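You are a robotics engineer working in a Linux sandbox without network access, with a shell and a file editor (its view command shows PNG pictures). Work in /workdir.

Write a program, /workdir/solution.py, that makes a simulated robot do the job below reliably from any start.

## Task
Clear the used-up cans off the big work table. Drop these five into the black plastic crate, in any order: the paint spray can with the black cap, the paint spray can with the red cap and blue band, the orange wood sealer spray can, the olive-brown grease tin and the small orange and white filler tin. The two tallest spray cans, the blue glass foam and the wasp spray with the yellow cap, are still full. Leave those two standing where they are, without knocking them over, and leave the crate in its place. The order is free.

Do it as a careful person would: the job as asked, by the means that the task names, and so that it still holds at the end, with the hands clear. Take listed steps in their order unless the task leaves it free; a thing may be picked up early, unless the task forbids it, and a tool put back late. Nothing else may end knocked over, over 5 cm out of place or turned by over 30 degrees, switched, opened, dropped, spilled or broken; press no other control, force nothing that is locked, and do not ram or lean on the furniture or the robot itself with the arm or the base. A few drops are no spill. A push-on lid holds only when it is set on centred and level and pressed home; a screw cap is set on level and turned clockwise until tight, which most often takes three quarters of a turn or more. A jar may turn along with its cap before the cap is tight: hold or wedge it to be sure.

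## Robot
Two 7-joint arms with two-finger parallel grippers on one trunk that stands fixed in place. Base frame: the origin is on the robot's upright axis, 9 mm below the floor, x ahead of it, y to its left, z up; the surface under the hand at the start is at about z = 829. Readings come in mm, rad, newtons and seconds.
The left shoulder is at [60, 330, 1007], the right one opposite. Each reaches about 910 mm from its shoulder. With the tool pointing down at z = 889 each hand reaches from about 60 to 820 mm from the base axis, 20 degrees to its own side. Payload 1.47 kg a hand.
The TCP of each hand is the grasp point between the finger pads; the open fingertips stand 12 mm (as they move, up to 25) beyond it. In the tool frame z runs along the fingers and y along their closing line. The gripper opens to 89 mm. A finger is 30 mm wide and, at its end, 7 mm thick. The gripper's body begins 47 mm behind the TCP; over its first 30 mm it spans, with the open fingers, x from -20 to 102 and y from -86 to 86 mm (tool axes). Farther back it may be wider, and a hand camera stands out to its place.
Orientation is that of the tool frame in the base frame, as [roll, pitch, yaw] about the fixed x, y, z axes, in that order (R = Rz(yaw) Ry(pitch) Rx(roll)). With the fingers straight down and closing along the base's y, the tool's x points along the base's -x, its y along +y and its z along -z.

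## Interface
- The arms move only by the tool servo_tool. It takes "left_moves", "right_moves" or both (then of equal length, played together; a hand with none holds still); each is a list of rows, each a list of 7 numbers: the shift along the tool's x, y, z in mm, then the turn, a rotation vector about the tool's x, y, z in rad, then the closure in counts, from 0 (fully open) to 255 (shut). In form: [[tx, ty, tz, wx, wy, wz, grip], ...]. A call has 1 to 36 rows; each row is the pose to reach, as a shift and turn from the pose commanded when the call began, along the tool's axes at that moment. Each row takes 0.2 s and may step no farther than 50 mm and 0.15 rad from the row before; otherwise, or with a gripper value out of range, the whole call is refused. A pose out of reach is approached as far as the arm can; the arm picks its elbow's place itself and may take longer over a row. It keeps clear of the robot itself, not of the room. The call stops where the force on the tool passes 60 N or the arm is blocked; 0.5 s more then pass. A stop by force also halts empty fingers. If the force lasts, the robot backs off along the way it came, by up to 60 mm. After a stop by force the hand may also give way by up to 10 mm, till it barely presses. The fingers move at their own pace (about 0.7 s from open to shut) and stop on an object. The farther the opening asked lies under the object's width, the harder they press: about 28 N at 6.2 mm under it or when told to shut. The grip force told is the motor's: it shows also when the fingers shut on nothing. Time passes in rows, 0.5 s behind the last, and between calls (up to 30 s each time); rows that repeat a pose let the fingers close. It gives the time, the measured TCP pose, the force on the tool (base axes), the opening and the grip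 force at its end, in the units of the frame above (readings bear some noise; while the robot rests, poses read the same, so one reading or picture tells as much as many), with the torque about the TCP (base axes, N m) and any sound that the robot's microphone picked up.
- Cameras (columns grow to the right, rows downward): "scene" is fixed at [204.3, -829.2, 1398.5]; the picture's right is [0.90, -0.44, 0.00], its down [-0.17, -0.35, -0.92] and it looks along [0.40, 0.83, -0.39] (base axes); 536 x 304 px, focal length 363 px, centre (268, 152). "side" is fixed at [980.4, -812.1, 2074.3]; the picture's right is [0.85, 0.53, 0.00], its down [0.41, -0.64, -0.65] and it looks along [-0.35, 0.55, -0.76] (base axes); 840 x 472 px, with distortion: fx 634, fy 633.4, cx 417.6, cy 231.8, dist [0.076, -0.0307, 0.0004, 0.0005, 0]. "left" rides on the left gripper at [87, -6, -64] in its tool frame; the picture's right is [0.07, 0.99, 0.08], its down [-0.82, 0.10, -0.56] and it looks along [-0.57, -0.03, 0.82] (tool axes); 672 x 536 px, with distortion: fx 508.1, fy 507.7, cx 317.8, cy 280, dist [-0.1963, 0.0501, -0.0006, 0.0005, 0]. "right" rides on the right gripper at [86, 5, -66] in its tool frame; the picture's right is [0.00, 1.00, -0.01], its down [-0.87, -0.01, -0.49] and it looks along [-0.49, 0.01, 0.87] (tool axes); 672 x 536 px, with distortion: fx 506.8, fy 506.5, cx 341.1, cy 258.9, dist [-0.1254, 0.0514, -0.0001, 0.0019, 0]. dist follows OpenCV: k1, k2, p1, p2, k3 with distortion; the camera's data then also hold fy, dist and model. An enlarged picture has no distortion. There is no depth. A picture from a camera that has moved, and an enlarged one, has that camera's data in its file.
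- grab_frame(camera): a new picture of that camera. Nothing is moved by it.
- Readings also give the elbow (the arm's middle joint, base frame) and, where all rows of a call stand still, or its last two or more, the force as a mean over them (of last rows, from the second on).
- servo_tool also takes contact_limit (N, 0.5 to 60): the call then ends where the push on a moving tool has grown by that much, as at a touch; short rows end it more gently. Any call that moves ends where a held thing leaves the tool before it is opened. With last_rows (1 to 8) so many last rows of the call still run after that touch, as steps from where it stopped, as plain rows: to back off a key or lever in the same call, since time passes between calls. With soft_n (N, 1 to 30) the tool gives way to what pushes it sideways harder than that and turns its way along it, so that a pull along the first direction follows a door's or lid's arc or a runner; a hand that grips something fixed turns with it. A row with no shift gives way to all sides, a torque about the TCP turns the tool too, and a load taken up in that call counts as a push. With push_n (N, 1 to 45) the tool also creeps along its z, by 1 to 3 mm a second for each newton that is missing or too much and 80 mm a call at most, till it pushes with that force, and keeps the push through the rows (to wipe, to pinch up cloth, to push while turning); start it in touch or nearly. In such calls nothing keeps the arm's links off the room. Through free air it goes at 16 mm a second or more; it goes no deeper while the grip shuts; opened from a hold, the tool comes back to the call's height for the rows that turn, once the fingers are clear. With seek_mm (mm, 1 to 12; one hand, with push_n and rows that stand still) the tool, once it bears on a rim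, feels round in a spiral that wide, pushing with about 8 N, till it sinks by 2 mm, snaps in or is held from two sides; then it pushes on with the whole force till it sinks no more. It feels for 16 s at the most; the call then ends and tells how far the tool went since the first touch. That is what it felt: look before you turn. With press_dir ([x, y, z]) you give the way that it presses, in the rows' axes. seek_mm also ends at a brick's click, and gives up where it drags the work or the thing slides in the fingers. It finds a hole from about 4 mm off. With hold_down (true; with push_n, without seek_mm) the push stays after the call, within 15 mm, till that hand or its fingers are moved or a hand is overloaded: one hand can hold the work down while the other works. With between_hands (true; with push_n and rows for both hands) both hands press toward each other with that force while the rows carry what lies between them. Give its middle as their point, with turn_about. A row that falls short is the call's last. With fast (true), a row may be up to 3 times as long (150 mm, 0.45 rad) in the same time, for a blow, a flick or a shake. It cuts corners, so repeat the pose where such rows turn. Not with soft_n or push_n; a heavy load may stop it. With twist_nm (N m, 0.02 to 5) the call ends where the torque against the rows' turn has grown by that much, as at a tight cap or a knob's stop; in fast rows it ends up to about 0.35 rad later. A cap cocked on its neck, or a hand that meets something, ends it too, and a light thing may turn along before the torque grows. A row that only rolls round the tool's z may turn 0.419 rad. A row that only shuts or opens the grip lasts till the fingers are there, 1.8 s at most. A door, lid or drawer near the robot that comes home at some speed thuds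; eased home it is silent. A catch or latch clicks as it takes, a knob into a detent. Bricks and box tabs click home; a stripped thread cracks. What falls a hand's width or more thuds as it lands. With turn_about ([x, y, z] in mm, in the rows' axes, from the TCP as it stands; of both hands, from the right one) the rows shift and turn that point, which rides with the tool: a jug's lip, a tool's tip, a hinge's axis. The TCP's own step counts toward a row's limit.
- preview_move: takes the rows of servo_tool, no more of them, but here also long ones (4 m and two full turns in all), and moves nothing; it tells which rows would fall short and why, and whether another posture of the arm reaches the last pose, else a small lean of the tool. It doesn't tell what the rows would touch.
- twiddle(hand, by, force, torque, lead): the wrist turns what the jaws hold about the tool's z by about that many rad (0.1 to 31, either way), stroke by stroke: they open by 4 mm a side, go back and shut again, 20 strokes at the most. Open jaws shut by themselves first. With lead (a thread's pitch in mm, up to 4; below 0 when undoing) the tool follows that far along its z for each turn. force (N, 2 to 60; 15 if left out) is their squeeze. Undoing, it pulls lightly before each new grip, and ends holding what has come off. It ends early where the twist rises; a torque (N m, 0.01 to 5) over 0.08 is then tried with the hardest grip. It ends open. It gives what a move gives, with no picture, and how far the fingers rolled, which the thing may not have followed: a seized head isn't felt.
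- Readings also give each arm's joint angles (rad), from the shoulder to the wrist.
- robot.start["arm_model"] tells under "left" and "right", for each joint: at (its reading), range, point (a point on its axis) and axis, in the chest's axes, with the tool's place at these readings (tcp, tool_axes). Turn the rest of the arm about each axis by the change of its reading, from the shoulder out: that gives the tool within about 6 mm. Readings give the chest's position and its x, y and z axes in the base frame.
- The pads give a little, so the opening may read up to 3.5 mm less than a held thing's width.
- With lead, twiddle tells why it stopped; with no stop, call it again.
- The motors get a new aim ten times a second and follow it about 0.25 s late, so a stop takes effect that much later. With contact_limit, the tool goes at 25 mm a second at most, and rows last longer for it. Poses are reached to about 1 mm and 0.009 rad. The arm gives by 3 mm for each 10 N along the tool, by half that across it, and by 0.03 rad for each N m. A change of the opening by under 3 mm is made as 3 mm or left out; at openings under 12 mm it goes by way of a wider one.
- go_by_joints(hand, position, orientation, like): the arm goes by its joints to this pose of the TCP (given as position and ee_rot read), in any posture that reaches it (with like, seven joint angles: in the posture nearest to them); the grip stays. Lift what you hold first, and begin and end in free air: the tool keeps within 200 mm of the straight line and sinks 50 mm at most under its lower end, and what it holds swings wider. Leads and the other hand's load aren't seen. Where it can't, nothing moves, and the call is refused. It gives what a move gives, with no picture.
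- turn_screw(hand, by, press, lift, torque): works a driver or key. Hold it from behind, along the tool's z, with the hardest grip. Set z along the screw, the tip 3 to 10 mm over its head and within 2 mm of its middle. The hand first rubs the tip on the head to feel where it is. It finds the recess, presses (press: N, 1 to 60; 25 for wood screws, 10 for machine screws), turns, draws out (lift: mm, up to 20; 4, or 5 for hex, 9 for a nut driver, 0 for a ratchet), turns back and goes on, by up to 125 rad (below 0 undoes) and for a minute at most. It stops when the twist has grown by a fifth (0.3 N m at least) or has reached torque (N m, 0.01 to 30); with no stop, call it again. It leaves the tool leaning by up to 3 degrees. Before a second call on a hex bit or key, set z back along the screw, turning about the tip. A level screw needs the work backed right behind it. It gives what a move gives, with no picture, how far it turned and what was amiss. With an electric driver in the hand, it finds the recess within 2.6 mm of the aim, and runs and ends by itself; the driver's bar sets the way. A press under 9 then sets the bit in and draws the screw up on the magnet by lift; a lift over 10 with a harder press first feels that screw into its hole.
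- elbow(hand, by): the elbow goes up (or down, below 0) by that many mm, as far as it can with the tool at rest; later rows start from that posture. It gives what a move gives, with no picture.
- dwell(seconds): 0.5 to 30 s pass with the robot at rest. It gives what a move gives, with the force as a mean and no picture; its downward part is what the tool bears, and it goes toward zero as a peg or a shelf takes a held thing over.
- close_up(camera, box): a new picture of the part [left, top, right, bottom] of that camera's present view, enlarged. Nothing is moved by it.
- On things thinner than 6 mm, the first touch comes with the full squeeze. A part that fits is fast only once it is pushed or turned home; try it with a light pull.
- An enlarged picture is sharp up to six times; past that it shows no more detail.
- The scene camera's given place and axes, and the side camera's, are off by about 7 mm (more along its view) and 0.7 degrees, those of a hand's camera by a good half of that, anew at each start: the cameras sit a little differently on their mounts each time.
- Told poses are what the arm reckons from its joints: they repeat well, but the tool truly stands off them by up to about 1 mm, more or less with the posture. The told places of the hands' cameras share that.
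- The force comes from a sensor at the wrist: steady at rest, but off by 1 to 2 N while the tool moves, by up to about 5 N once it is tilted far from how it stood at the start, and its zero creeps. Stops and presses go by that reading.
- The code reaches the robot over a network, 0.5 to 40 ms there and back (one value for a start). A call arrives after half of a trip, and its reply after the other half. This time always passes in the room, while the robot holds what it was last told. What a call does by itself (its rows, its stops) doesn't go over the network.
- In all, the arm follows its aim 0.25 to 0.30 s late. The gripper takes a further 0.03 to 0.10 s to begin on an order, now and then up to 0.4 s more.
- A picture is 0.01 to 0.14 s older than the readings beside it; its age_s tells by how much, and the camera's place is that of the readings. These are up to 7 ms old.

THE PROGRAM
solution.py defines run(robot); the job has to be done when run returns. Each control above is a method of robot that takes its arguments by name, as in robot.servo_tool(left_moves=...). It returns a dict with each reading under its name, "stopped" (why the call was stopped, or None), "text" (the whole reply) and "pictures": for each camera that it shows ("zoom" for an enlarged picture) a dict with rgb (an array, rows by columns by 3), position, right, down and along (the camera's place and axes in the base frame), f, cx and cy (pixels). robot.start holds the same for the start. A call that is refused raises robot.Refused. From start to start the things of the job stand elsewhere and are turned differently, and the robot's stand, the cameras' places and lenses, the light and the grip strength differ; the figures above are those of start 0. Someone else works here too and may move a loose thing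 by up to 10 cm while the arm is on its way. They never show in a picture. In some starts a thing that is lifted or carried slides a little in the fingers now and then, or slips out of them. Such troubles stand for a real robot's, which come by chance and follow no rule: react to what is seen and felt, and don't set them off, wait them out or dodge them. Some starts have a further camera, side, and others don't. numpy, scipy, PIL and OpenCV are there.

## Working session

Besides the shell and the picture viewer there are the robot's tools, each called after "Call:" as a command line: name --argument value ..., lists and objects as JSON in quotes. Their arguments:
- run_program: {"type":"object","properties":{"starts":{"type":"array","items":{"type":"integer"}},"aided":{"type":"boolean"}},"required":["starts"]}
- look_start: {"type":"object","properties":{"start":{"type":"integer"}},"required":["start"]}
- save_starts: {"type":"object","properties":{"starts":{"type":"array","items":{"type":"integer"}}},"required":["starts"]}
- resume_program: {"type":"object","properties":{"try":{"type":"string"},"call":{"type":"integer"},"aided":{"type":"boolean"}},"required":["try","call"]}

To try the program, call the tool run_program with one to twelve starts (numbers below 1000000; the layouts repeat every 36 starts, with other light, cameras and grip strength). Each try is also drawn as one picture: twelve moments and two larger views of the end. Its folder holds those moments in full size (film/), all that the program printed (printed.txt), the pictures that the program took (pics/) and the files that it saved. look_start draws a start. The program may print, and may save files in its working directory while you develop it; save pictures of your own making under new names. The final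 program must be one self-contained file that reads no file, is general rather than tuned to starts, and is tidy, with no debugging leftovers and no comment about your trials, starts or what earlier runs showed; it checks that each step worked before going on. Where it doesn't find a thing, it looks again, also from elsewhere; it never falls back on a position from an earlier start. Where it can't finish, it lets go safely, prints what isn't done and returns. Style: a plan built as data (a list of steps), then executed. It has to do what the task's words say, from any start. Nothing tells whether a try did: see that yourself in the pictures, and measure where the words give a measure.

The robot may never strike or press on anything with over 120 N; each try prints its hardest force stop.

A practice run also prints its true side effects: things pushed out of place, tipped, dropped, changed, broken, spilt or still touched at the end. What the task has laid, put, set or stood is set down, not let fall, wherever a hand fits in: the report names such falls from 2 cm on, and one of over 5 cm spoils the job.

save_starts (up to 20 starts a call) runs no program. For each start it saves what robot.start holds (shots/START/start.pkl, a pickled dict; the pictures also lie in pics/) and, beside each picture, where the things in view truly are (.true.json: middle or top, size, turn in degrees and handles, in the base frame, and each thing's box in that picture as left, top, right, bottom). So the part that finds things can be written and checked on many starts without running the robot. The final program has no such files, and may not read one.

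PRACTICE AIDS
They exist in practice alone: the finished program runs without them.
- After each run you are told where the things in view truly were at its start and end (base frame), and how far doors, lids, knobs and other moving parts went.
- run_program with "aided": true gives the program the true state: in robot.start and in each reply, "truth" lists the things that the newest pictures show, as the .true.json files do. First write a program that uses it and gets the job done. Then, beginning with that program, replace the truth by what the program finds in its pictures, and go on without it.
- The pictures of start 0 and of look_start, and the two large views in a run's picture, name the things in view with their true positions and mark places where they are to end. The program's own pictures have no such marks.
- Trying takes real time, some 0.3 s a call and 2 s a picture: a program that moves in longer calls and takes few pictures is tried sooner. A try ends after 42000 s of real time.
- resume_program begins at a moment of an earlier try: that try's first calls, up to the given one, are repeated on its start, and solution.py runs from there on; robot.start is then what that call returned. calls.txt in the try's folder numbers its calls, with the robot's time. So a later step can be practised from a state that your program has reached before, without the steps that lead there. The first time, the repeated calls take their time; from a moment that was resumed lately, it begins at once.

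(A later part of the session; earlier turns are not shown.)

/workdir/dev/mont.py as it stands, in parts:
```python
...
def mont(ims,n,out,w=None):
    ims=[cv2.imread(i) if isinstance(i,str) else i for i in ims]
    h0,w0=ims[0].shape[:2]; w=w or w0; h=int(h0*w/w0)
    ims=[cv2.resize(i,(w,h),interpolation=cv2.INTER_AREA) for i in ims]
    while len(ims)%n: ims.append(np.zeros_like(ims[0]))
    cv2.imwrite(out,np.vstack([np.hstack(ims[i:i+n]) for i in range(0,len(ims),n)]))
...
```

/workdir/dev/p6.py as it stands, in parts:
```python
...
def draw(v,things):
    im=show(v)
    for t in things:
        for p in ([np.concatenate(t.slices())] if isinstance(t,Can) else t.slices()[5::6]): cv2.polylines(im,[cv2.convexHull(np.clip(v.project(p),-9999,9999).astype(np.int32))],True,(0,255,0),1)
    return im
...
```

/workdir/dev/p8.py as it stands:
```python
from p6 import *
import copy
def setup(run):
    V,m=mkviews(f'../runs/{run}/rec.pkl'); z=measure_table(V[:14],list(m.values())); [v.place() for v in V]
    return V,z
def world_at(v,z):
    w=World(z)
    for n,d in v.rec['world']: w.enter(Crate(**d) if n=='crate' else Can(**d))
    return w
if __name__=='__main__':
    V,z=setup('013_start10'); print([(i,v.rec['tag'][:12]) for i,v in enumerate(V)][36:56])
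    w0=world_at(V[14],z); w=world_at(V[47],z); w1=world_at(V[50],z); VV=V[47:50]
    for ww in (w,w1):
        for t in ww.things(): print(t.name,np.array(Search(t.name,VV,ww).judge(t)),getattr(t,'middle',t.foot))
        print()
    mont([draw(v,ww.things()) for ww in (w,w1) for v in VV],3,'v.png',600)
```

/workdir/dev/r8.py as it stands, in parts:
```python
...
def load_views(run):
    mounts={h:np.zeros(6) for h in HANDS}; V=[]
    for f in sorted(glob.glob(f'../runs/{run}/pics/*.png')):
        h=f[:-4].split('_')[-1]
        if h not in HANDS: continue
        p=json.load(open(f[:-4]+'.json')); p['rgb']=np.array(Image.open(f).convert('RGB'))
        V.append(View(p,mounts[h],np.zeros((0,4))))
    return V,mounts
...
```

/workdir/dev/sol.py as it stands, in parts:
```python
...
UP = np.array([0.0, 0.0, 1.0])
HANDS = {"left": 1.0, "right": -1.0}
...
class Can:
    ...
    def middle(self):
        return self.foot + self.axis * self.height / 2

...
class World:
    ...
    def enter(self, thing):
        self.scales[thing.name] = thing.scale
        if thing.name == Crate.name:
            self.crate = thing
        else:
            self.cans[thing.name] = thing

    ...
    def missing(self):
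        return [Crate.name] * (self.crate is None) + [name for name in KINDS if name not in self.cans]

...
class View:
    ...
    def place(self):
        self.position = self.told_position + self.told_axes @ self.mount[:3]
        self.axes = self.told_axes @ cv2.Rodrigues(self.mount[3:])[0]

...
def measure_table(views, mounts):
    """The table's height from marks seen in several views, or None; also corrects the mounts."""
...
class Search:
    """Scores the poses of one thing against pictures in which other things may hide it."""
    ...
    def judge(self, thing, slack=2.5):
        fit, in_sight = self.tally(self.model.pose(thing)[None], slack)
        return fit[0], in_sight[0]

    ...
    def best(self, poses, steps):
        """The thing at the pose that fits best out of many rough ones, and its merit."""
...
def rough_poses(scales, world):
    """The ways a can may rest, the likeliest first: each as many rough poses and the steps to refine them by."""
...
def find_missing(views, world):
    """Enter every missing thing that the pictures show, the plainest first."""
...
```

Call:
run_program --starts '[26,27,28,29,30,31,32,33,34,35]'

```text
start 26: the program ran to its end; ended at 437 s after 220 calls; force stops 0; side effects: none; picture: runs/040_start26/film.png
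truly, at the start (base frame, mm): black paint can middle [482.0, 313.0, 917.0], turned 46.0 degrees; scrap crate middle [810.0, -19.0, 915.0], turned -87.0 degrees; red paint can middle [463.0, -548.0, 927.0], turned 59.0 degrees; wood sealer can middle [566.0, 19.0, 925.0], turned 80.0 degrees; grease tin middle [512.0, -82.0, 905.0], turned -70.0 degrees; filler tin middle [395.0, -256.0, 895.0], turned -170.0 degrees; glass foam can middle [352.0, 214.0, 958.0], turned 91.0 degrees; wasp spray can middle [764.0, -280.0, 955.0], turned -81.0 degrees; spray can cap middle [352.0, 214.0, 1078.0], turned 91.0 degrees; spray can cap middle [463.0, -548.0, 1017.0], turned 59.0 degrees; spray can cap middle [566.0, 19.0, 1012.0], turned 80.0 degrees; spray can cap middle [482.0, 313.0, 997.0], turned 46.0 degrees
truly, at the end (base frame, mm): black paint can middle [868.0, 112.0, 929.0], turned 73.0 degrees; scrap crate middle [812.0, -18.0, 915.0], turned -87.0 degrees; red paint can middle [842.0, 2.0, 939.0], turned 64.0 degrees; wood sealer can middle [804.0, -141.0, 937.0], turned 47.0 degrees; grease tin middle [778.0, 76.0, 870.0], turned 158.0 degrees; filler tin middle [872.0, -89.0, 907.0], turned 104.0 degrees; glass foam can middle [352.0, 214.0, 958.0], turned 91.0 degrees; wasp spray can middle [764.0, -280.0, 955.0], turned -81.0 degrees; spray can cap middle [352.0, 214.0, 1078.0], turned 91.0 degrees
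truly, parts that move: nail slides from 0 (shut) to 22 (open) mm: 0 at the start, 0 to 0 on the way, 0 at the end; right screw slides from 0 (shut) to 22 (open) mm: 0 at the start, 0 to 0 on the way, 0 at the end; left screw slides from 0 (shut) to 22 (open) mm: 0 at the start, 0 to 0 on the way, 0 at the end; teal drill trigger slides from 0 (shut) to 8 (open) mm: -0 at the start, -0 to -0 on the way, -0 at the end; teal drill chuck turns from 0 (shut) to 360 (open) degrees: 0 at the start, 0 to 0 on the way, 0 at the end
Could not lift the filler tin: stopped in row 6 (right hand): the held thing left the tool; the commanded pose is now the measured one
Could not lift the filler tin: stopped in row 5 (right hand): the held thing left the tool; the commanded pose is now the measured one
Could not lift the grease tin: stopped in row 9 (left hand): the held thing left the tool; the commanded pose is now the measured one
Done: the five used-up cans are in the crate and the two full ones stand.

start 27: the program ran to its end; ended at 348 s after 167 calls; force stops 0; side effects: none; picture: runs/040_start27/film.png
truly, at the start (base frame, mm): black paint can middle [447.0, 329.0, 890.0], turned 6.0 degrees; scrap crate middle [846.0, -35.0, 891.0], turned -178.0 degrees; red paint can middle [522.0, -553.0, 899.0], turned 34.0 degrees; wood sealer can middle [378.0, 28.0, 897.0], turned -101.0 degrees; grease tin middle [356.0, 120.0, 885.0], turned 20.0 degrees; filler tin middle [450.0, -190.0, 875.0], turned -78.0 degrees; glass foam can middle [508.0, 17.0, 927.0], turned 12.0 degrees; wasp spray can middle [646.0, -245.0, 925.0], turned -9.0 degrees; spray can cap middle [508.0, 17.0, 1038.0], turned 12.0 degrees; spray can cap middle [378.0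, 28.0, 977.0], turned -101.0 degrees; spray can cap middle [447.0, 329.0, 963.0], turned 6.0 degrees; spray can cap middle [646.0, -245.0, 1033.0], turned -9.0 degrees
truly, at the end (base frame, mm): black paint can middle [877.0, 40.0, 902.0], turned 22.0 degrees; scrap crate middle [846.0, -35.0, 891.0], turned -178.0 degrees; red paint can middle [796.0, -105.0, 911.0], turned -3.0 degrees; wood sealer can middle [724.0, 33.0, 909.0], turned -45.0 degrees; grease tin middle [805.0, 6.0, 897.0], turned 92.0 degrees; filler tin middle [863.0, -50.0, 887.0], turned -130.0 degrees; glass foam can middle [508.0, 17.0, 927.0], turned 12.0 degrees; wasp spray can middle [646.0, -245.0, 925.0], turned -9.0 degrees
truly, parts that move: nail slides from 0 (shut) to 22 (open) mm: 0 at the start, 0 to 0 on the way, 0 at the end; right screw slides from 0 (shut) to 22 (open) mm: 0 at the start, 0 to 0 on the way, 0 at the end; left screw slides from 0 (shut) to 22 (open) mm: 0 at the start, 0 to 0 on the way, 0 at the end; teal drill trigger slides from 0 (shut) to 8 (open) mm: -0 at the start, -0 to -0 on the way, -0 at the end
Done: the five used-up cans are in the crate and the two full ones stand.

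start 28: the program ran to its end; ended at 330 s after 169 calls; force stops 0; side effects: none; picture: runs/040_start28/film.png
truly, at the start (base frame, mm): black paint can middle [487.0, 146.0, 907.0], turned 115.0 degrees; scrap crate middle [817.0, -141.0, 902.0], turned 98.0 degrees; red paint can middle [459.0, -549.0, 917.0], turned -75.0 degrees; wood sealer can middle [575.0, -161.0, 914.0], turned 53.0 degrees; grease tin middle [426.0, -52.0, 897.0], turned 161.0 degrees; filler tin middle [363.0, -322.0, 887.0], turned -86.0 degrees; glass foam can middle [606.0, 133.0, 947.0], turned -71.0 degrees; wasp spray can middle [511.0, -424.0, 944.0], turned 64.0 degrees; spray can cap middle [487.0, 146.0, 984.0], turned 115.0 degrees; spray can cap middle [606.0, 133.0, 1064.0], turned -71.0 degrees; spray can cap middle [575.0, -161.0, 999.0], turned 53.0 degrees; spray can cap middle [511.0, -424.0, 1059.0], turned 64.0 degrees; spray can cap middle [459.0, -549.0, 1004.0], turned -75.0 degrees
truly, at the end (base frame, mm): black paint can middle [806.0, -27.0, 918.0], turned -142.0 degrees; scrap crate middle [817.0, -141.0, 902.0], turned 98.0 degrees; red paint can middle [864.0, -115.0, 928.0], turned -120.0 degrees; wood sealer can middle [738.0, -100.0, 926.0], turned 107.0 degrees; grease tin middle [796.0, -227.0, 908.0], turned 71.0 degrees; filler tin middle [881.0, -223.0, 898.0], turned -166.0 degrees; glass foam can middle [606.0, 133.0, 947.0], turned -71.0 degrees; wasp spray can middle [511.0, -424.0, 944.0], turned 64.0 degrees; spray can cap middle [511.0, -424.0, 1059.0], turned 64.0 degrees
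truly, parts that move: nail slides from 0 (shut) to 22 (open) mm: 0 at the start, 0 to 0 on the way, 0 at the end; right screw slides from 0 (shut) to 22 (open) mm: 0 at the start, 0 to 0 on the way, 0 at the end; left screw slides from 0 (shut) to 22 (open) mm: 0 at the start, 0 to 0 on the way, 0 at the end
Done: the five used-up cans are in the crate and the two full ones stand.

start 29: the program ran to its end; ended at 422 s after 209 calls; force stops 0; side effects: none; picture: runs/040_start29/film.png
truly, at the start (base frame, mm): black paint can middle [554.0, 239.0, 896.0], turned 66.0 degrees; scrap crate middle [906.0, -150.0, 895.0], turned 89.0 degrees; red paint can middle [490.0, -380.0, 906.0], turned 175.0 degrees; wood sealer can middle [538.0, -102.0, 903.0], turned -117.0 degrees; grease tin middle [425.0, 76.0, 887.0], turned -174.0 degrees; filler tin middle [636.0, -176.0, 877.0], turned -8.0 degrees; glass foam can middle [666.0, 175.0, 935.0], turned 23.0 degrees; wasp spray can middle [448.0, -236.0, 933.0], turned -90.0 degrees; spray can cap middle [448.0, -236.0, 1046.0], turned -90.0 degrees; spray can cap middle [538.0, -102.0, 987.0], turned -117.0 degrees; spray can cap middle [490.0, -380.0, 992.0], turned 175.0 degrees; spray can cap middle [554.0, 239.0, 972.0], turned 66.0 degrees; spray can cap middle [666.0, 175.0, 1051.0], turned 23.0 degrees
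truly, at the end (base frame, mm): black paint can middle [934.0, -72.0, 855.0], turned 75.0 degrees; scrap crate middle [909.0, -150.0, 895.0], turned 88.0 degrees; red paint can middle [924.0, -167.0, 917.0], turned 137.0 degrees; wood sealer can middle [820.0, -117.0, 915.0], turned -98.0 degrees; grease tin middle [895.0, -252.0, 898.0], turned 137.0 degrees; filler tin middle [840.0, -192.0, 888.0], turned -93.0 degrees; glass foam can middle [666.0, 175.0, 935.0], turned 23.0 degrees; wasp spray can middle [448.0, -236.0, 933.0], turned -90.0 degrees; spray can cap middle [448.0, -236.0, 1046.0], turned -90.0 degrees
truly, parts that move: nail slides from 0 (shut) to 22 (open) mm: 0 at the start, 0 to 0 on the way, 0 at the end; right screw slides from 0 (shut) to 22 (open) mm: 0 at the start, 0 to 0 on the way, 0 at the end; left screw slides from 0 (shut) to 22 (open) mm: 0 at the start, 0 to 0 on the way, 0 at the end
Could not lift the filler tin: stopped in row 4 (right hand): the held thing left the tool; the commanded pose is now the measured one
Could not hold the red paint can: its weight isn't in the hand
Done: the five used-up cans are in the crate and the two full ones stand.

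start 30: the program ran to its end; ended at 319 s after 166 calls; force stops 0; side effects: none; picture: runs/040_start30/film.png
truly, at the start (base frame, mm): black paint can middle [511.0, 316.0, 896.0], turned -169.0 degrees; scrap crate middle [831.0, -200.0, 896.0], turned -86.0 degrees; red paint can middle [490.0, -662.0, 906.0], turned 55.0 degrees; wood sealer can middle [582.0, -323.0, 904.0], turned 168.0 degrees; grease tin middle [521.0, 105.0, 886.0], turned 43.0 degrees; filler tin middle [395.0, -211.0, 876.0], turned -179.0 degrees; glass foam can middle [394.0, 164.0, 936.0], turned 7.0 degrees; wasp spray can middle [521.0, -409.0, 934.0], turned 80.0 degrees; spray can cap middle [394.0, 164.0, 1054.0], turned 7.0 degrees; spray can cap middle [511.0, 316.0, 974.0], turned -169.0 degrees; spray can cap middle [521.0, -409.0, 1049.0], turned 80.0 degrees; spray can cap middle [582.0, -323.0, 989.0], turned 168.0 degrees
truly, at the end (base frame, mm): black paint can middle [830.0, -89.0, 908.0], turned -153.0 degrees; scrap crate middle [831.0, -200.0, 896.0], turned -86.0 degrees; red paint can middle [808.0, -310.0, 918.0], turned -27.0 degrees; wood sealer can middle [747.0, -80.0, 916.0], turned -160.0 degrees; grease tin middle [891.0, -197.0, 898.0], turned -21.0 degrees; filler tin middle [893.0, -307.0, 888.0], turned 92.0 degrees; glass foam can middle [394.0, 164.0, 936.0], turned 7.0 degrees; wasp spray can middle [521.0, -409.0, 934.0], turned 80.0 degrees; spray can cap middle [521.0, -409.0, 1049.0], turned 80.0 degrees; spray can cap middle [394.0, 164.0, 1054.0], turned 7.0 degrees
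truly, parts that move: right screw slides from 0 (shut) to 22 (open) mm: 0 at the start, 0 to 0 on the way, 0 at the end; left screw slides from 0 (shut) to 22 (open) mm: 0 at the start, 0 to 0 on the way, 0 at the end; teal drill trigger slides from 0 (shut) to 8 (open) mm: -0 at the start, -0 to -0 on the way, -0 at the end; nail slides from 0 (shut) to 22 (open) mm: 0 at the start, 0 to 0 on the way, 0 at the end
Done: the five used-up cans are in the crate and the two full ones stand.

start 31: the program ran to its end; ended at 362 s after 169 calls; force stops 0; side effects: none; picture: runs/040_start31/film.png
truly, at the start (base frame, mm): black paint can middle [501.0, 218.0, 902.0], turned 55.0 degrees; scrap crate middle [870.0, -33.0, 893.0], turned -90.0 degrees; red paint can middle [537.0, -543.0, 913.0], turned 54.0 degrees; wood sealer can middle [443.0, -102.0, 910.0], turned 25.0 degrees; grease tin middle [630.0, 216.0, 888.0], turned 161.0 degrees; filler tin middle [416.0, -208.0, 878.0], turned -160.0 degrees; glass foam can middle [631.0, 78.0, 944.0], turned -106.0 degrees; wasp spray can middle [632.0, -131.0, 942.0], turned -106.0 degrees; spray can cap middle [443.0, -102.0, 1000.0], turned 25.0 degrees; spray can cap middle [501.0, 218.0, 984.0], turned 55.0 degrees; spray can cap middle [631.0, 78.0, 1068.0], turned -106.0 degrees; spray can cap middle [632.0, -131.0, 1063.0], turned -106.0 degrees; spray can cap middle [537.0, -543.0, 1005.0], turned 54.0 degrees
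truly, at the end (base frame, mm): black paint can middle [801.0, -1.0, 914.0], turned 41.0 degrees; scrap crate middle [872.0, -32.0, 893.0], turned -90.0 degrees; red paint can middle [817.0, -141.0, 924.0], turned 69.0 degrees; wood sealer can middle [800.0, 84.0, 922.0], turned 75.0 degrees; grease tin middle [919.0, 62.0, 852.0], turned -70.0 degrees; filler tin middle [918.0, -167.0, 855.0], turned -98.0 degrees; glass foam can middle [631.0, 78.0, 944.0], turned -106.0 degrees; wasp spray can middle [632.0, -131.0, 942.0], turned -106.0 degrees
truly, parts that move: right screw slides from 0 (shut) to 22 (open) mm: 0 at the start, 0 to 0 on the way, 0 at the end; left screw slides from 0 (shut) to 22 (open) mm: 0 at the start, 0 to 0 on the way, 0 at the end; nail slides from 0 (shut) to 22 (open) mm: 0 at the start, 0 to 0 on the way, 0 at the end; teal drill trigger slides from 0 (shut) to 8 (open) mm: -0 at the start, -0 to -0 on the way, -0 at the end
Done: the five used-up cans are in the crate and the two full ones stand.

start 32: the program ran to its end; ended at 402 s after 184 calls; force stops 0; side effects: none; picture: runs/040_start32/film.png
truly, at the start (base frame, mm): black paint can middle [485.0, 433.0, 909.0], turned -83.0 degrees; scrap crate middle [815.0, 38.0, 905.0], turned 84.0 degrees; red paint can middle [460.0, -442.0, 918.0], turned 66.0 degrees; wood sealer can middle [559.0, 7.0, 916.0], turned -161.0 degrees; grease tin middle [382.0, -27.0, 901.0], turned -36.0 degrees; filler tin middle [433.0, -119.0, 891.0], turned -97.0 degrees; glass foam can middle [471.0, 267.0, 947.0], turned -131.0 degrees; wasp spray can middle [459.0, -227.0, 945.0], turned 53.0 degrees; spray can cap middle [459.0, -227.0, 1057.0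], turned 53.0 degrees; spray can cap middle [559.0, 7.0, 999.0], turned -161.0 degrees; spray can cap middle [471.0, 267.0, 1062.0], turned -131.0 degrees; spray can cap middle [460.0, -442.0, 1004.0], turned 66.0 degrees
truly, at the end (base frame, mm): black paint can middle [785.0, 135.0, 920.0], turned -39.0 degrees; scrap crate middle [815.0, 38.0, 905.0], turned 84.0 degrees; red paint can middle [874.0, -67.0, 929.0], turned 4.0 degrees; wood sealer can middle [750.0, -79.0, 927.0], turned -177.0 degrees; grease tin middle [876.0, 116.0, 912.0], turned 61.0 degrees; filler tin middle [772.0, 10.0, 868.0], turned -74.0 degrees; glass foam can middle [471.0, 267.0, 947.0], turned -131.0 degrees; wasp spray can middle [463.0, -254.0, 945.0], turned 46.0 degrees; spray can cap middle [471.0, 267.0, 1062.0], turned -131.0 degrees; spray can cap middle [463.0, -254.0, 1057.0], turned 46.0 degrees
truly, parts that move: left screw slides from 0 (shut) to 22 (open) mm: 0 at the start, 0 to 0 on the way, 0 at the end; right screw slides from 0 (shut) to 22 (open) mm: 0 at the start, 0 to 0 on the way, 0 at the end; teal drill trigger slides from 0 (shut) to 8 (open) mm: -0 at the start, -0 to -0 on the way, -0 at the end; nail slides from 0 (shut) to 22 (open) mm: 0 at the start, 0 to 0 on the way, 0 at the end
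Could not lift the filler tin: stopped in row 8 (right hand): the held thing left the tool; the commanded pose is now the measured one
Done: the five used-up cans are in the crate and the two full ones stand.

start 33: the program ran to its end; ended at 353 s after 189 calls; force stops 0; side effects: none; picture: runs/040_start33/film.png
truly, at the start (base frame, mm): black paint can middle [493.0, 427.0, 916.0], turned 85.0 degrees; scrap crate middle [701.0, 124.0, 911.0], turned -7.0 degrees; red paint can middle [563.0, -241.0, 926.0], turned 166.0 degrees; wood sealer can middle [546.0, -137.0, 923.0], turned -64.0 degrees; grease tin middle [357.0, 293.0, 905.0], turned -107.0 degrees; filler tin middle [424.0, -264.0, 895.0], turned 156.0 degrees; glass foam can middle [404.0, 135.0, 956.0], turned -111.0 degrees; wasp spray can middle [453.0, -164.0, 954.0], turned -1.0 degrees; spray can cap middle [404.0, 135.0, 1075.0], turned -111.0 degrees; spray can cap middle [453.0, -164.0, 1070.0], turned -1.0 degrees; spray can cap middle [563.0, -241.0, 1014.0], turned 166.0 degrees; spray can cap middle [546.0, -137.0, 1009.0], turned -64.0 degrees; spray can cap middle [493.0, 427.0, 994.0], turned 85.0 degrees
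truly, at the end (base frame, mm): black paint can middle [712.0, 194.0, 927.0], turned 109.0 degrees; scrap crate middle [701.0, 124.0, 911.0], turned -7.0 degrees; red paint can middle [818.0, 54.0, 937.0], turned 102.0 degrees; wood sealer can middle [700.0, 72.0, 935.0], turned -108.0 degrees; grease tin middle [827.0, 150.0, 916.0], turned -35.0 degrees; filler tin middle [749.0, 116.0, 906.0], turned 108.0 degrees; glass foam can middle [404.0, 135.0, 956.0], turned -111.0 degrees; wasp spray can middle [453.0, -164.0, 954.0], turned -1.0 degrees; spray can cap middle [453.0, -164.0, 1070.0], turned -1.0 degrees; spray can cap middle [404.0, 135.0, 1075.0], turned -111.0 degrees
truly, parts that move: nail slides from 0 (shut) to 22 (open) mm: 0 at the start, 0 to 0 on the way, 0 at the end; right screw slides from 0 (shut) to 22 (open) mm: 0 at the start, 0 to 0 on the way, 0 at the end; left screw slides from 0 (shut) to 22 (open) mm: 0 at the start, 0 to 0 on the way, 0 at the end; teal drill trigger slides from 0 (shut) to 8 (open) mm: -0 at the start, -0 to -0 on the way, -0 at the end; teal drill chuck turns from 0 (shut) to 360 (open) degrees: 0 at the start, 0 to 0 on the way, 0 at the end
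Could not ease the wood sealer can up: the right hand fell 19 mm short
Could not hold the wood sealer can: its weight isn't in the hand
Done: the five used-up cans are in the crate and the two full ones stand.

start 34: the program ran to its end; ended at 325 s after 166 calls; force stops 0; side effects: none; picture: runs/040_start34/film.png
truly, at the start (base frame, mm): black paint can middle [450.0, 457.0, 910.0], turned -91.0 degrees; scrap crate middle [829.0, 16.0, 913.0], turned -87.0 degrees; red paint can middle [605.0, -187.0, 919.0], turned 135.0 degrees; wood sealer can middle [500.0, -64.0, 917.0], turned -142.0 degrees; grease tin middle [608.0, 86.0, 903.0], turned -157.0 degrees; filler tin middle [470.0, 51.0, 893.0], turned 167.0 degrees; glass foam can middle [444.0, 346.0, 948.0], turned -164.0 degrees; wasp spray can middle [462.0, -200.0, 945.0], turned -11.0 degrees; spray can cap middle [462.0, -200.0, 1055.0], turned -11.0 degrees; spray can cap middle [500.0, -64.0, 998.0], turned -142.0 degrees; spray can cap middle [444.0, 346.0, 1060.0], turned -164.0 degrees; spray can cap middle [605.0, -187.0, 1003.0], turned 135.0 degrees; spray can cap middle [450.0, 457.0, 984.0], turned -91.0 degrees
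truly, at the end (base frame, mm): black paint can middle [854.0, 10.0, 922.0], turned -63.0 degrees; scrap crate middle [829.0, 16.0, 913.0], turned -87.0 degrees; red paint can middle [756.0, -116.0, 931.0], turned 107.0 degrees; wood sealer can middle [815.0, 138.0, 929.0], turned -60.0 degrees; grease tin middle [886.0, 116.0, 915.0], turned -148.0 degrees; filler tin middle [844.0, -88.0, 905.0], turned 154.0 degrees; glass foam can middle [444.0, 346.0, 948.0], turned -164.0 degrees; wasp spray can middle [462.0, -200.0, 945.0], turned -11.0 degrees; spray can cap middle [444.0, 346.0, 1060.0], turned -164.0 degrees; spray can cap middle [462.0, -200.0, 1055.0], turned -11.0 degrees
truly, parts that move: nail slides from 0 (shut) to 22 (open) mm: 0 at the start, 0 to 0 on the way, 0 at the end; right screw slides from 0 (shut) to 22 (open) mm: 0 at the start, 0 to 0 on the way, 0 at the end; left screw slides from 0 (shut) to 22 (open) mm: 0 at the start, 0 to 0 on the way, 0 at the end; teal drill trigger slides from 0 (shut) to 8 (open) mm: -0 at the start, -0 to -0 on the way, -0 at the end; teal drill chuck turns from 0 (shut) to 360 (open) degrees: 0 at the start, 0 to 0 on the way, 0 at the end
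Done: the five used-up cans are in the crate and the two full ones stand.

start 35: the program ran to its end; ended at 485 s after 224 calls; force stops 0; side effects: none; picture: runs/040_start35/film.png
truly, at the start (base frame, mm): black paint can middle [434.0, 433.0, 905.0], turned -64.0 degrees; scrap crate middle [850.0, -79.0, 893.0], turned -89.0 degrees; red paint can middle [467.0, -224.0, 915.0], turned -170.0 degrees; wood sealer can middle [624.0, -37.0, 913.0], turned -44.0 degrees; grease tin middle [481.0, 30.0, 889.0], turned 164.0 degrees; filler tin middle [447.0, -100.0, 879.0], turned -123.0 degrees; glass foam can middle [610.0, 162.0, 947.0], turned 164.0 degrees; wasp spray can middle [551.0, -302.0, 945.0], turned -176.0 degrees; spray can cap middle [467.0, -224.0, 1009.0], turned -170.0 degrees; spray can cap middle [610.0, 162.0, 1073.0], turned 164.0 degrees; spray can cap middle [551.0, -302.0, 1068.0], turned -176.0 degrees; spray can cap middle [624.0, -37.0, 1004.0], turned -44.0 degrees; spray can cap middle [434.0, 433.0, 988.0], turned -64.0 degrees
truly, at the end (base frame, mm): black paint can middle [799.0, -193.0, 916.0], turned -151.0 degrees; scrap crate middle [850.0, -79.0, 893.0], turned -89.0 degrees; red paint can middle [885.0, -89.0, 927.0], turned -93.0 degrees; wood sealer can middle [817.0, -84.0, 924.0], turned 51.0 degrees; grease tin middle [882.0, -164.0, 900.0], turned 110.0 degrees; filler tin middle [813.0, 19.0, 890.0], turned -67.0 degrees; glass foam can middle [610.0, 162.0, 947.0], turned 164.0 degrees; wasp spray can middle [551.0, -302.0, 945.0], turned -176.0 degrees; spray can cap middle [551.0, -302.0, 1068.0], turned -176.0 degrees
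truly, parts that move: nail slides from 0 (shut) to 22 (open) mm: 0 at the start, 0 to 0 on the way, 0 at the end; right screw slides from 0 (shut) to 22 (open) mm: 0 at the start, 0 to 0 on the way, 0 at the end; left screw slides from 0 (shut) to 22 (open) mm: 0 at the start, 0 to 0 on the way, 0 at the end; teal drill trigger slides from 0 (shut) to 8 (open) mm: -0 at the start, -0 to -0 on the way, -0 at the end
Could not lift the filler tin: stopped in row 5 (right hand): the held thing left the tool; the commanded pose is now the measured one
Could not lift the black paint can: stopped in row 9 (right hand): the held thing left the tool; the commanded pose is now the measured one
Could not lift the wood sealer can: stopped in row 8 (left hand): the held thing left the tool; the commanded pose is now the measured one
Could not clear a can: no hand can get at what is left
Not done, or not confirmed: the grease tin is not in the crate
```

```bash
cd /workdir; cmp solution.py dev/sol.py && cmp solution.py runs/040_start35/solution.py && echo same
cat > dev/chk.py <<'E'
import numpy as np, cv2
ends={26:((812,-18,-87),[(868,112),(842,2),(804,-141),(778,76),(872,-89)]),
27:((846,-35,-178),[(877,40),(796,-105),(724,33),(805,6),(863,-50)]),
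28:((817,-141,98),[(806,-27),(864,-115),(738,-100),(796,-227),(881,-223)]),
29:((909,-150,88),[(934,-72),(924,-167),(820,-117),(895,-252),(840,-192)]),
30:((831,-200,-86),[(830,-89),(808,-310),(747,-80),(891,-197),(893,-307)]),
31:((872,-32,-90),[(801,-1),(817,-141),(800,84),(919,62),(918,-167)]),
32:((815,38,84),[(785,135),(874,-67),(750,-79),(876,116),(772,10)]),
33:((701,124,-7),[(712,194),(818,54),(700,72),(827,150),(749,116)]),
34:((829,16,-87),[(854,10),(756,-116),(815,138),(886,116),(844,-88)]),
35:((850,-79,-89),[(799,-193),(885,-89),(817,-84),(882,-164),(813,19)])}
for s,((x,y,a),c) in ends.items():
    a=np.radians(a); R=np.array([[np.cos(a),np.sin(a)],[-np.sin(a),np.cos(a)]])
    l=np.abs((np.array(c)-(x,y))@R.T)
    print(s,'least distance of a can middle inside the outline',((200,150)-l).min().round())
ims=[]
for s in ends:
    f=cv2.imread(f'/workdir/runs/040_start{s}/film.png')[600:1000]
    f=cv2.resize(f,(900,281),interpolation=cv2.INTER_AREA); cv2.putText(f,str(s),(455,30),0,0.9,(255,255,255),2); ims.append(f)
cv2.imwrite('/workdir/dev/v.png',np.vstack([np.hstack(ims[i:i+2]) for i in range(0,10,2)]))
E
python3 dev/chk.py; cat dev/r8.py; ls runs/040_start35/pics/*.png | xargs -n1 basename | tr '\n' ' '
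```

```text
same
26 least distance of a can middle inside the outline 73.0
27 least distance of a can middle inside the outline 76.0
28 least distance of a can middle inside the outline 77.0
29 least distance of a can middle inside the outline 60.0
30 least distance of a can middle inside the outline 74.0
31 least distance of a can middle inside the outline 65.0
32 least distance of a can middle inside the outline 77.0
33 least distance of a can middle inside the outline 75.0
34 least distance of a can middle inside the outline 70.0
35 least distance of a can middle inside the outline 87.0
from p8 import *
import json, sol as S
from PIL import Image
def load_views(run):
    mounts={h:np.zeros(6) for h in HANDS}; V=[]
    for f in sorted(glob.glob(f'../runs/{run}/pics/*.png')):
        h=f[:-4].split('_')[-1]
        if h not in HANDS: continue
        p=json.load(open(f[:-4]+'.json')); p['rgb']=np.array(Image.open(f).convert('RGB'))
        V.append(View(p,mounts[h],np.zeros((0,4))))
    return V,mounts
if __name__=='__main__':
    V,m=load_views('037_start81'); V=V[-28:]; z=measure_table(V[:14],list(m.values())); [v.place() for v in V]; print(len(V),z)
    w=World(z); w.enter(Crate(np.array([864.,-106,z]),deg(-91.),.95)); find_missing(V[:14],w); print(w.missing())
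    n='grease tin'; w.forget(n)
    for sc in ([.94,1.04],[1.0]):
        se=Search(n,V[:14],w)
        for poses,steps in rough_poses(sc,w):
            c,b=se.best(poses,steps); print(sc,c.middle.round(),c.axis.round(2),round(b,2),np.round(se.judge(c),2))
    pickle.dump((V,w),open('/tmp/v81.pkl','wb'))
    c,b=seek_can(n,V[:14],replace(w,scales={n:1.0})); mont([draw(V[i],[c]) for i in (1,2,8,9)],2,'v.png',640)
000_left.png 000_right.png 000_scene.png 000_side.png 011_left.png 013_left.png 015_left.png 018_left.png 020_left.png 023_left.png 025_left.png 028_right.png 030_right.png 032_right.png 035_right.png 037_right.png 040_right.png 042_right.png 045_right.png 046_left.png 048_right.png 049_left.png 058_left.png 061_left.png 067_right.png 069_right.png 070_left.png 073_right.png 074_left.png 076_right.png 077_left.png 088_right.png 090_right.png 091_left.png 094_left.png 095_right.png 097_left.png 098_right.png 106_right.png 109_right.png 115_left.png 118_left.png 119_right.png 123_right.png 124_left.png 126_right.png 127_left.png 134_right.png 138_right.png 140_right.png 141_left.png 146_right.png 147_left.png 149_right.png 150_left.png 156_right.png 160_right.png 162_left.png 165_left.png 171_right.png 174_right.png 175_left.png 179_right.png 180_left.png 182_right.png 183_left.png 189_right.png 192_right.png 195_left.png 197_left.png 204_right.png 207_right.png 208_left.png 211_left.png 212_right.png 214_left.png 215_right.png 221_left.png 226_left.png 230_left.png 231_right.png 234_left.png 235_right.png 237_left.png 238_right.png 245_right.png 247_right.png 254_left.png 256_left.png 257_right.png 
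```

View /workdir/dev/v.png

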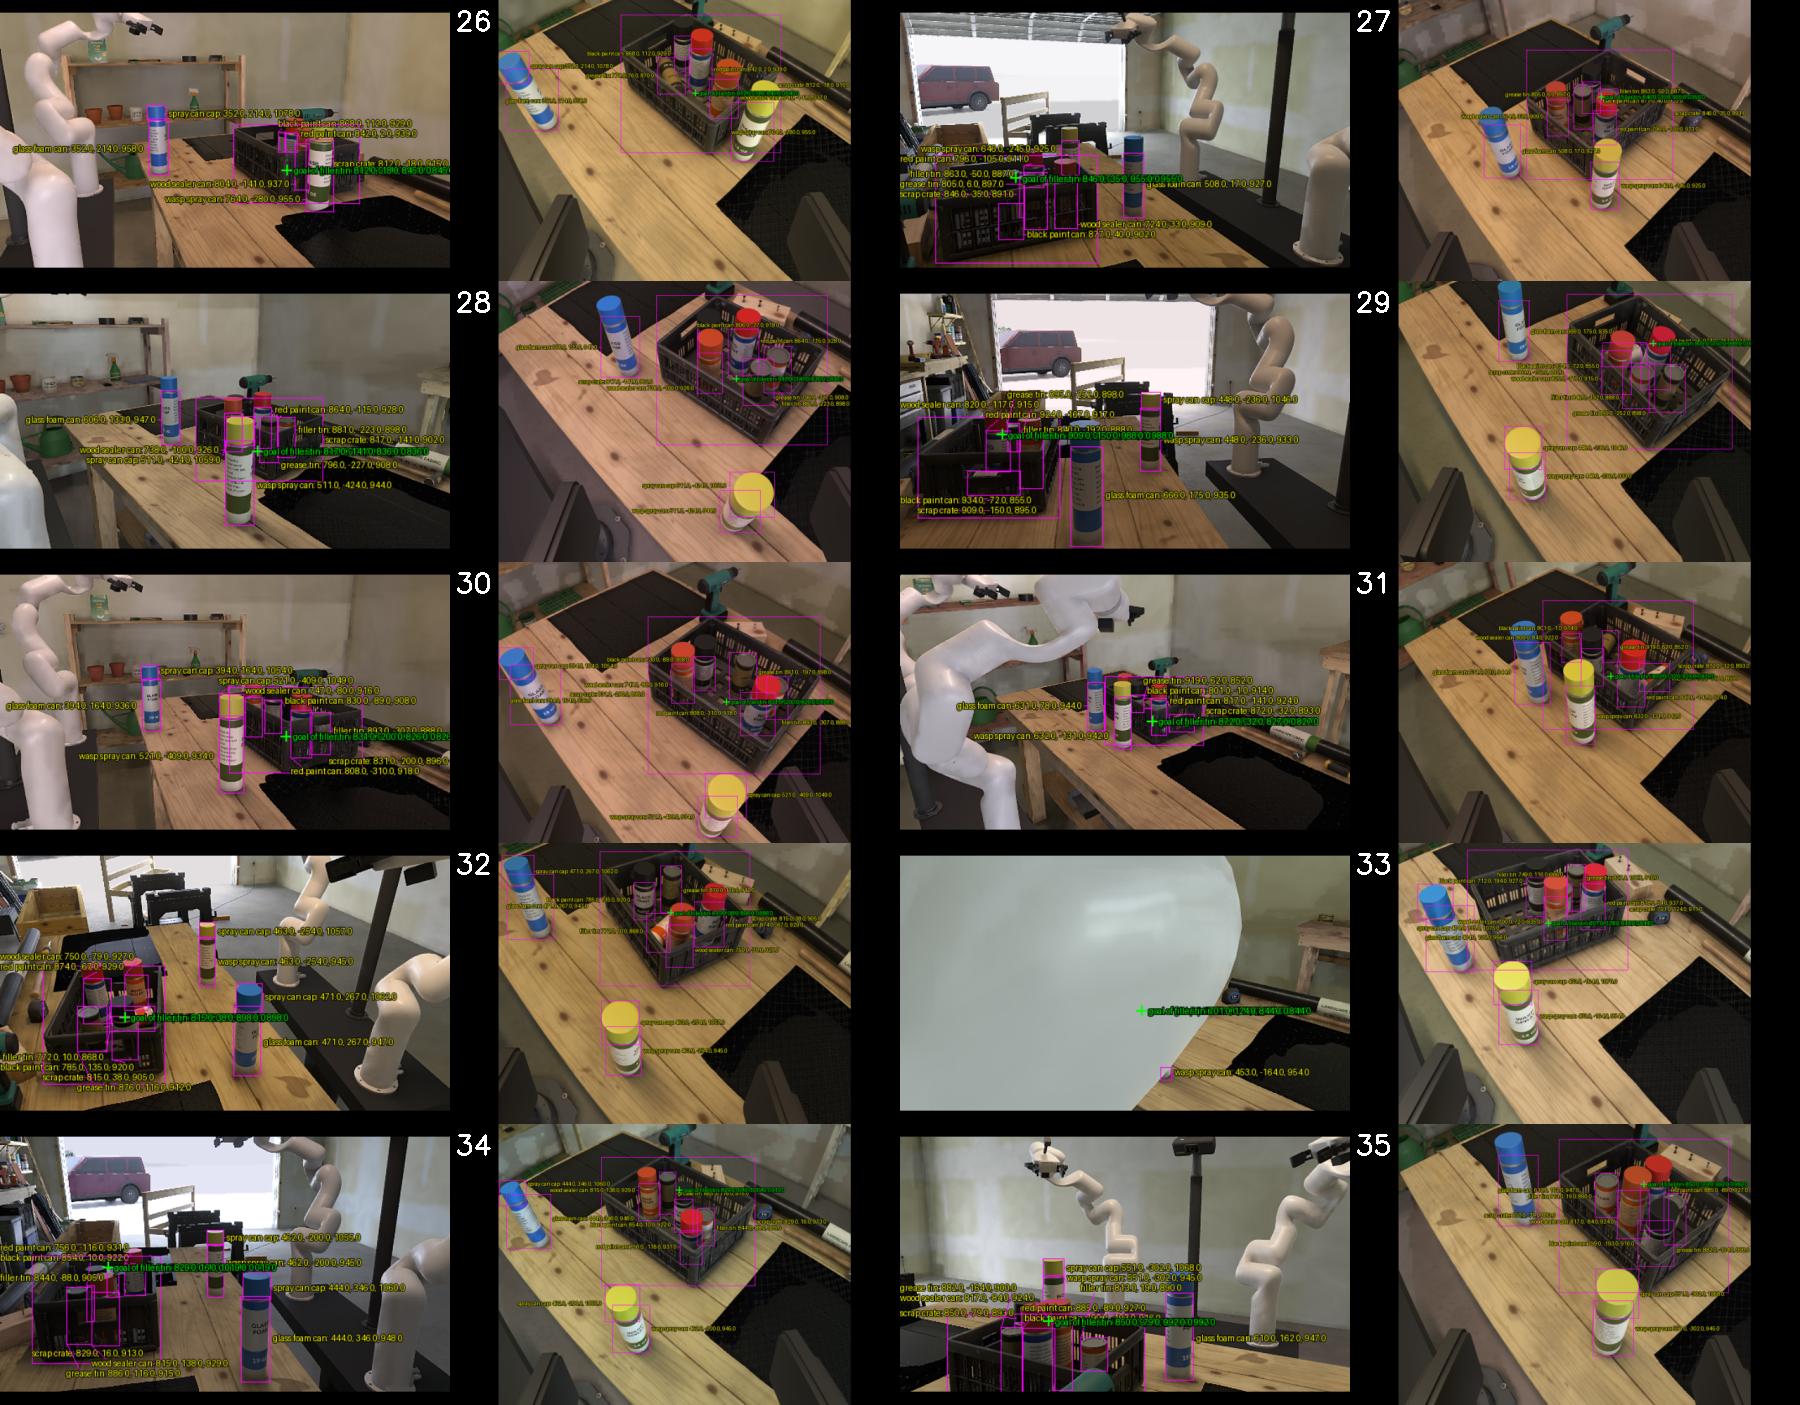

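```bash
cd /workdir/dev; cat p8.py | head -40; cat > r9.py <<'E'
from r8 import *
V,m=load_views('040_start35')
names=[f.split('/')[-1][:-4] for f in sorted(glob.glob('../runs/040_start35/pics/*.png')) if f[:-4].split('_')[-1] in HANDS]
z=measure_table(V[2:16],list(m.values())); [v.place() for v in V]; print(len(V),z)
w=World(z); find_missing(V[2:16],w); print(w.missing(), w.scales)
true={'black paint can':(799,-193),'red paint can':(885,-89),'wood sealer can':(817,-84),'grease tin':(882,-164),'filler tin':(813,19)}
for n,p in true.items():
    w.enter(Can(n,np.r_[p,w.crate.floor],UP,w.scales[n])); w.dropped_in[n]=w.cans[n]
pickle.dump((V,w,names),open('/tmp/v35.pkl','wb'))
n='grease tin'; out=[]
for first in ('254_left','226_left','204_right','171_right'):
    i=names.index(first); vs=V[i:i+3]
    print(first,'true place',np.round(Search(n,vs,w).judge(w.cans[n],4),2), np.round(Search(n,vs,w).judge(w.cans[n]),2))
    se=Search(n,vs,w); cs=[]
    for poses,steps in rough_poses([w.scales[n]],w):
        c,b=se.best(poses,steps); print('   ',c.middle.round(),c.axis.round(2),round(b,2),np.round(se.judge(c),2)); cs.append(c)
    if first in('254_left','226_left'): out+=[draw(v,cs) for v in vs]
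mont(out,3,'v.png',600)
E
python3 r9.py
```

```text
from p6 import *
import copy
def setup(run):
    V,m=mkviews(f'../runs/{run}/rec.pkl'); z=measure_table(V[:14],list(m.values())); [v.place() for v in V]
    return V,z
def world_at(v,z):
    w=World(z)
    for n,d in v.rec['world']: w.enter(Crate(**d) if n=='crate' else Can(**d))
    return w
if __name__=='__main__':
    V,z=setup('013_start10'); print([(i,v.rec['tag'][:12]) for i,v in enumerate(V)][36:56])
    w0=world_at(V[14],z); w=world_at(V[47],z); w1=world_at(V[50],z); VV=V[47:50]
    for ww in (w,w1):
        for t in ww.things(): print(t.name,np.array(Search(t.name,VV,ww).judge(t)),getattr(t,'middle',t.foot))
        print()
    mont([draw(v,ww.things()) for ww in (w,w1) for v in VV],3,'v.png',600)
88 813.5689091570606
[] {'crate': np.float64(0.9416851990639693), 'wasp spray can': np.float64(1.0473352560385565), 'grease tin': np.float64(1.0004012577763117), 'glass foam can': np.float64(1.046538670742699), 'black paint can': np.float64(1.0443263046082383), 'wood sealer can': np.float64(1.0453731610406043), 'filler tin': np.float64(0.9971352110081061), 'red paint can': np.float64(1.0422257040519387)}
254_left true place [0.52 0.26] [0.57 0.26]
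    [ 885. -165.  900.] [0. 0. 1.] 0.22 [0.63 0.27]
    [ 828. -148.  851.] [-0.95  0.32  0.03] 0.12 [0.41 0.3 ]
    [1089. -689.  838.] [ 0.02  1.   -0.03] 0.27 [0.58 0.58]
    [ 916. -158.  905.] [-0.47 -0.1   0.87] 0.22 [0.64 0.25]
226_left true place [0.58 0.26] [0.58 0.26]
    [ 883. -165.  901.] [0. 0. 1.] 0.25 [0.68 0.27]
    [899.  29. 856.] [-0.92  0.4   0.05] 0.1 [0.36 0.47]
    [1085. -690.  843.] [ 0.03  1.   -0.06] 0.28 [0.59 0.58]
    [ 919. -158.  905.] [-0.49 -0.09  0.87] 0.25 [0.68 0.27]
204_right true place [0.74 0.5 ] [0.73 0.5 ]
    [ 884. -164.  899.] [0. 0. 1.] 0.36 [0.74 0.53]
    [902.  31. 851.] [-0.88 -0.48  0.01] 0.16 [0.46 0.37]
    [1082. -675.  845.] [-0.01  1.   -0.03] 0.28 [0.6  0.58]
    [ 924. -153.  901.] [-0.49 -0.15  0.86] 0.34 [0.83 0.3 ]
171_right true place [0.75 0.5 ] [0.73 0.5 ]
    [ 884. -164.  900.] [0. 0. 1.] 0.39 [0.77 0.53]
    [ 767. -109.  852.] [-0.63  0.78  0.03] 0.16 [0.52 0.24]
    [1082. -669.  844.] [-0.05  1.    0.03] 0.27 [0.59 0.57]
    [ 921. -155.  902.] [-0.48 -0.12  0.87] 0.33 [0.78 0.32]
```

View /workdir/dev/v.png

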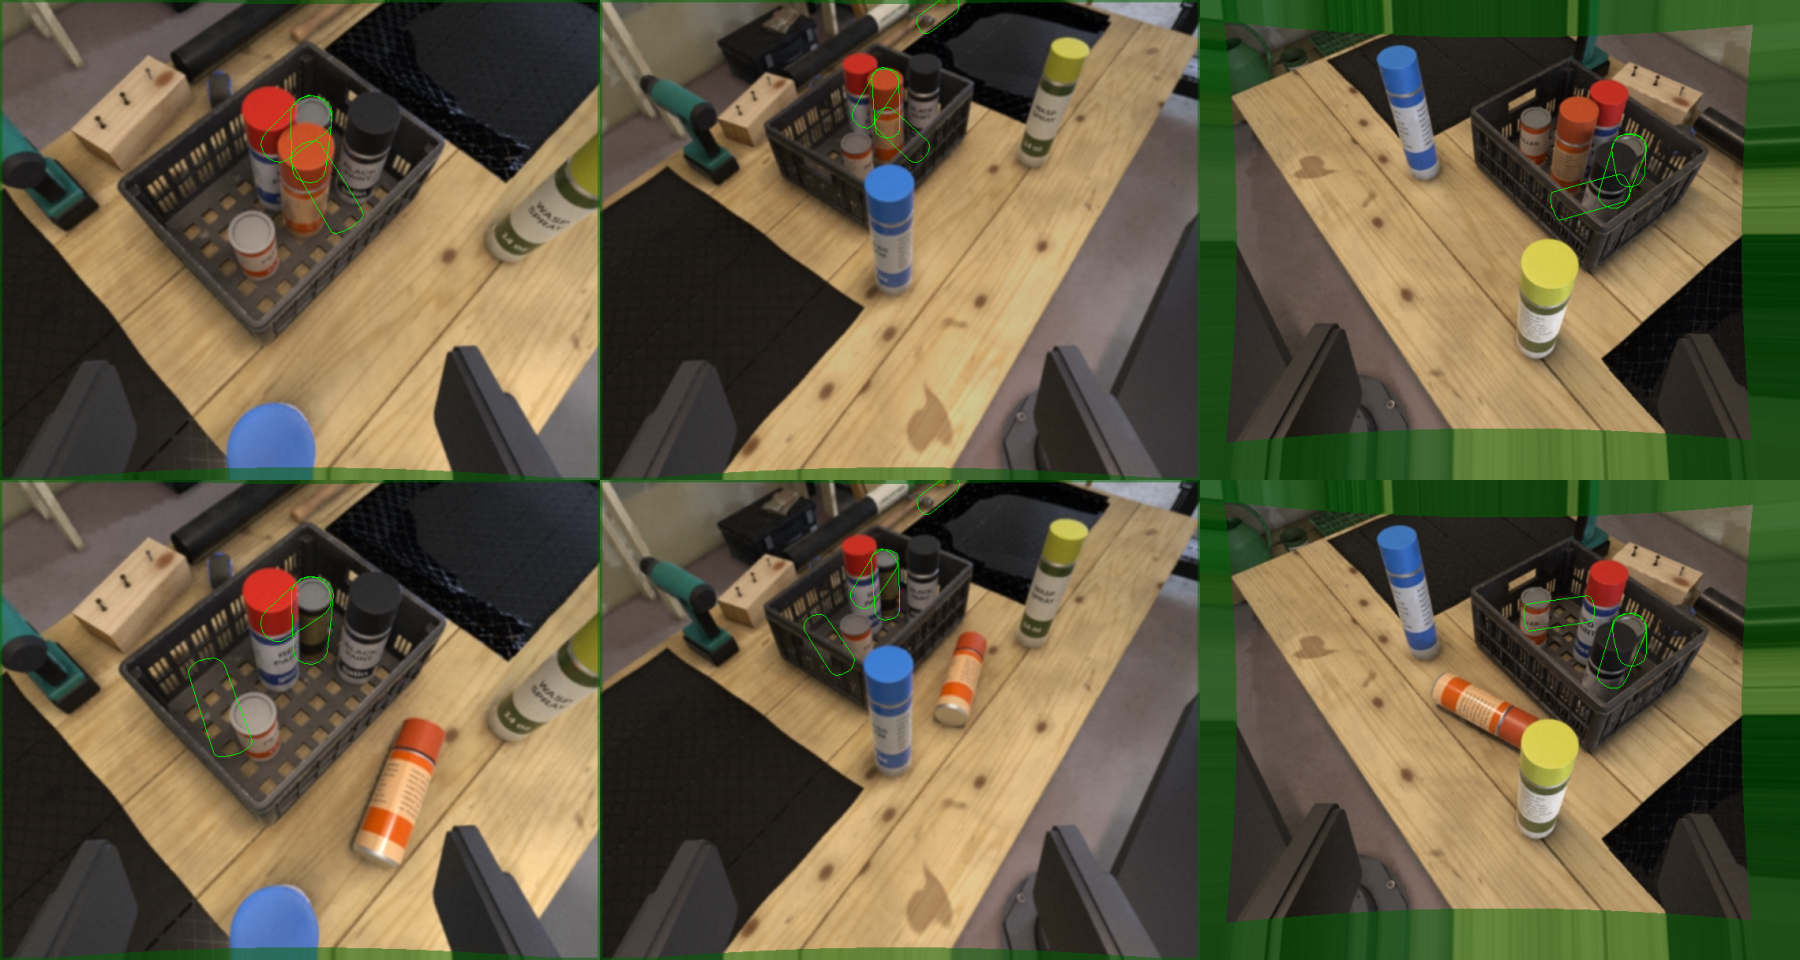

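```bash
cd /workdir/dev; cat > r10.py <<'E'
from r8 import *
run='040_start32'
V,m=load_views(run)
names=[f.split('/')[-1][:-4] for f in sorted(glob.glob(f'../runs/{run}/pics/*.png')) if f[:-4].split('_')[-1] in HANDS]
z=measure_table(V[2:16],list(m.values())); [v.place() for v in V]
w=World(z); find_missing(V[2:16],w)
n='wasp spray can'; a=w.cans[n]; b=replace(a,foot=a.foot+(4,-27,0)); e=World(z); e.enter(w.crate)
first=None
for i,v in enumerate(V):
    s=Search(n,[v],e); ja,jb=s.judge(a),s.judge(b)
    if first is None and jb[1]>.2 and jb[0]>.5 and jb[0]>ja[0]+.15: first=i
print(first,names[first-6:first+3])
mont([draw(v,[a]) for v in V[first-4:first+2]],3,'v.png',480)
E
python3 r10.py; sed -n 36,70p ../runs/040_start32/calls.txt | tr '\n' ';'
```

```text
30 ['073_right', '076_right', '077_left', '079_right', '080_left', '091_right', '093_right', '094_left', '097_left']
36 83.6 s servo_tool;37 83.6 s grab_frame;38 83.7 s grab_frame;39 85.8 s servo_tool;40 85.8 s grab_frame;41 85.9 s grab_frame;42 87.9 s servo_tool;43 88.9 s dwell;44 90.6 s servo_tool;45 92.2 s servo_tool;46 94.6 s servo_tool;47 99.1 s servo_tool;48 99.2 s grab_frame;49 103.1 s servo_tool;50 103.2 s grab_frame;51 105.3 s servo_tool;52 106.7 s servo_tool;53 108.3 s servo_tool;54 110.8 s servo_tool;55 110.9 s grab_frame;56 114.5 s servo_tool;57 116.7 s go_by_joints;58 116.8 s grab_frame;59 116.8 s grab_frame;60 130.6 s servo_tool;61 130.6 s grab_frame;62 130.7 s grab_frame;63 133.0 s servo_tool;64 133.0 s grab_frame;65 133.1 s grab_frame;66 135.0 s servo_tool;67 136.0 s dwell;68 137.7 s servo_tool;69 139.3 s servo_tool;70 141.4 s servo_tool;
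```

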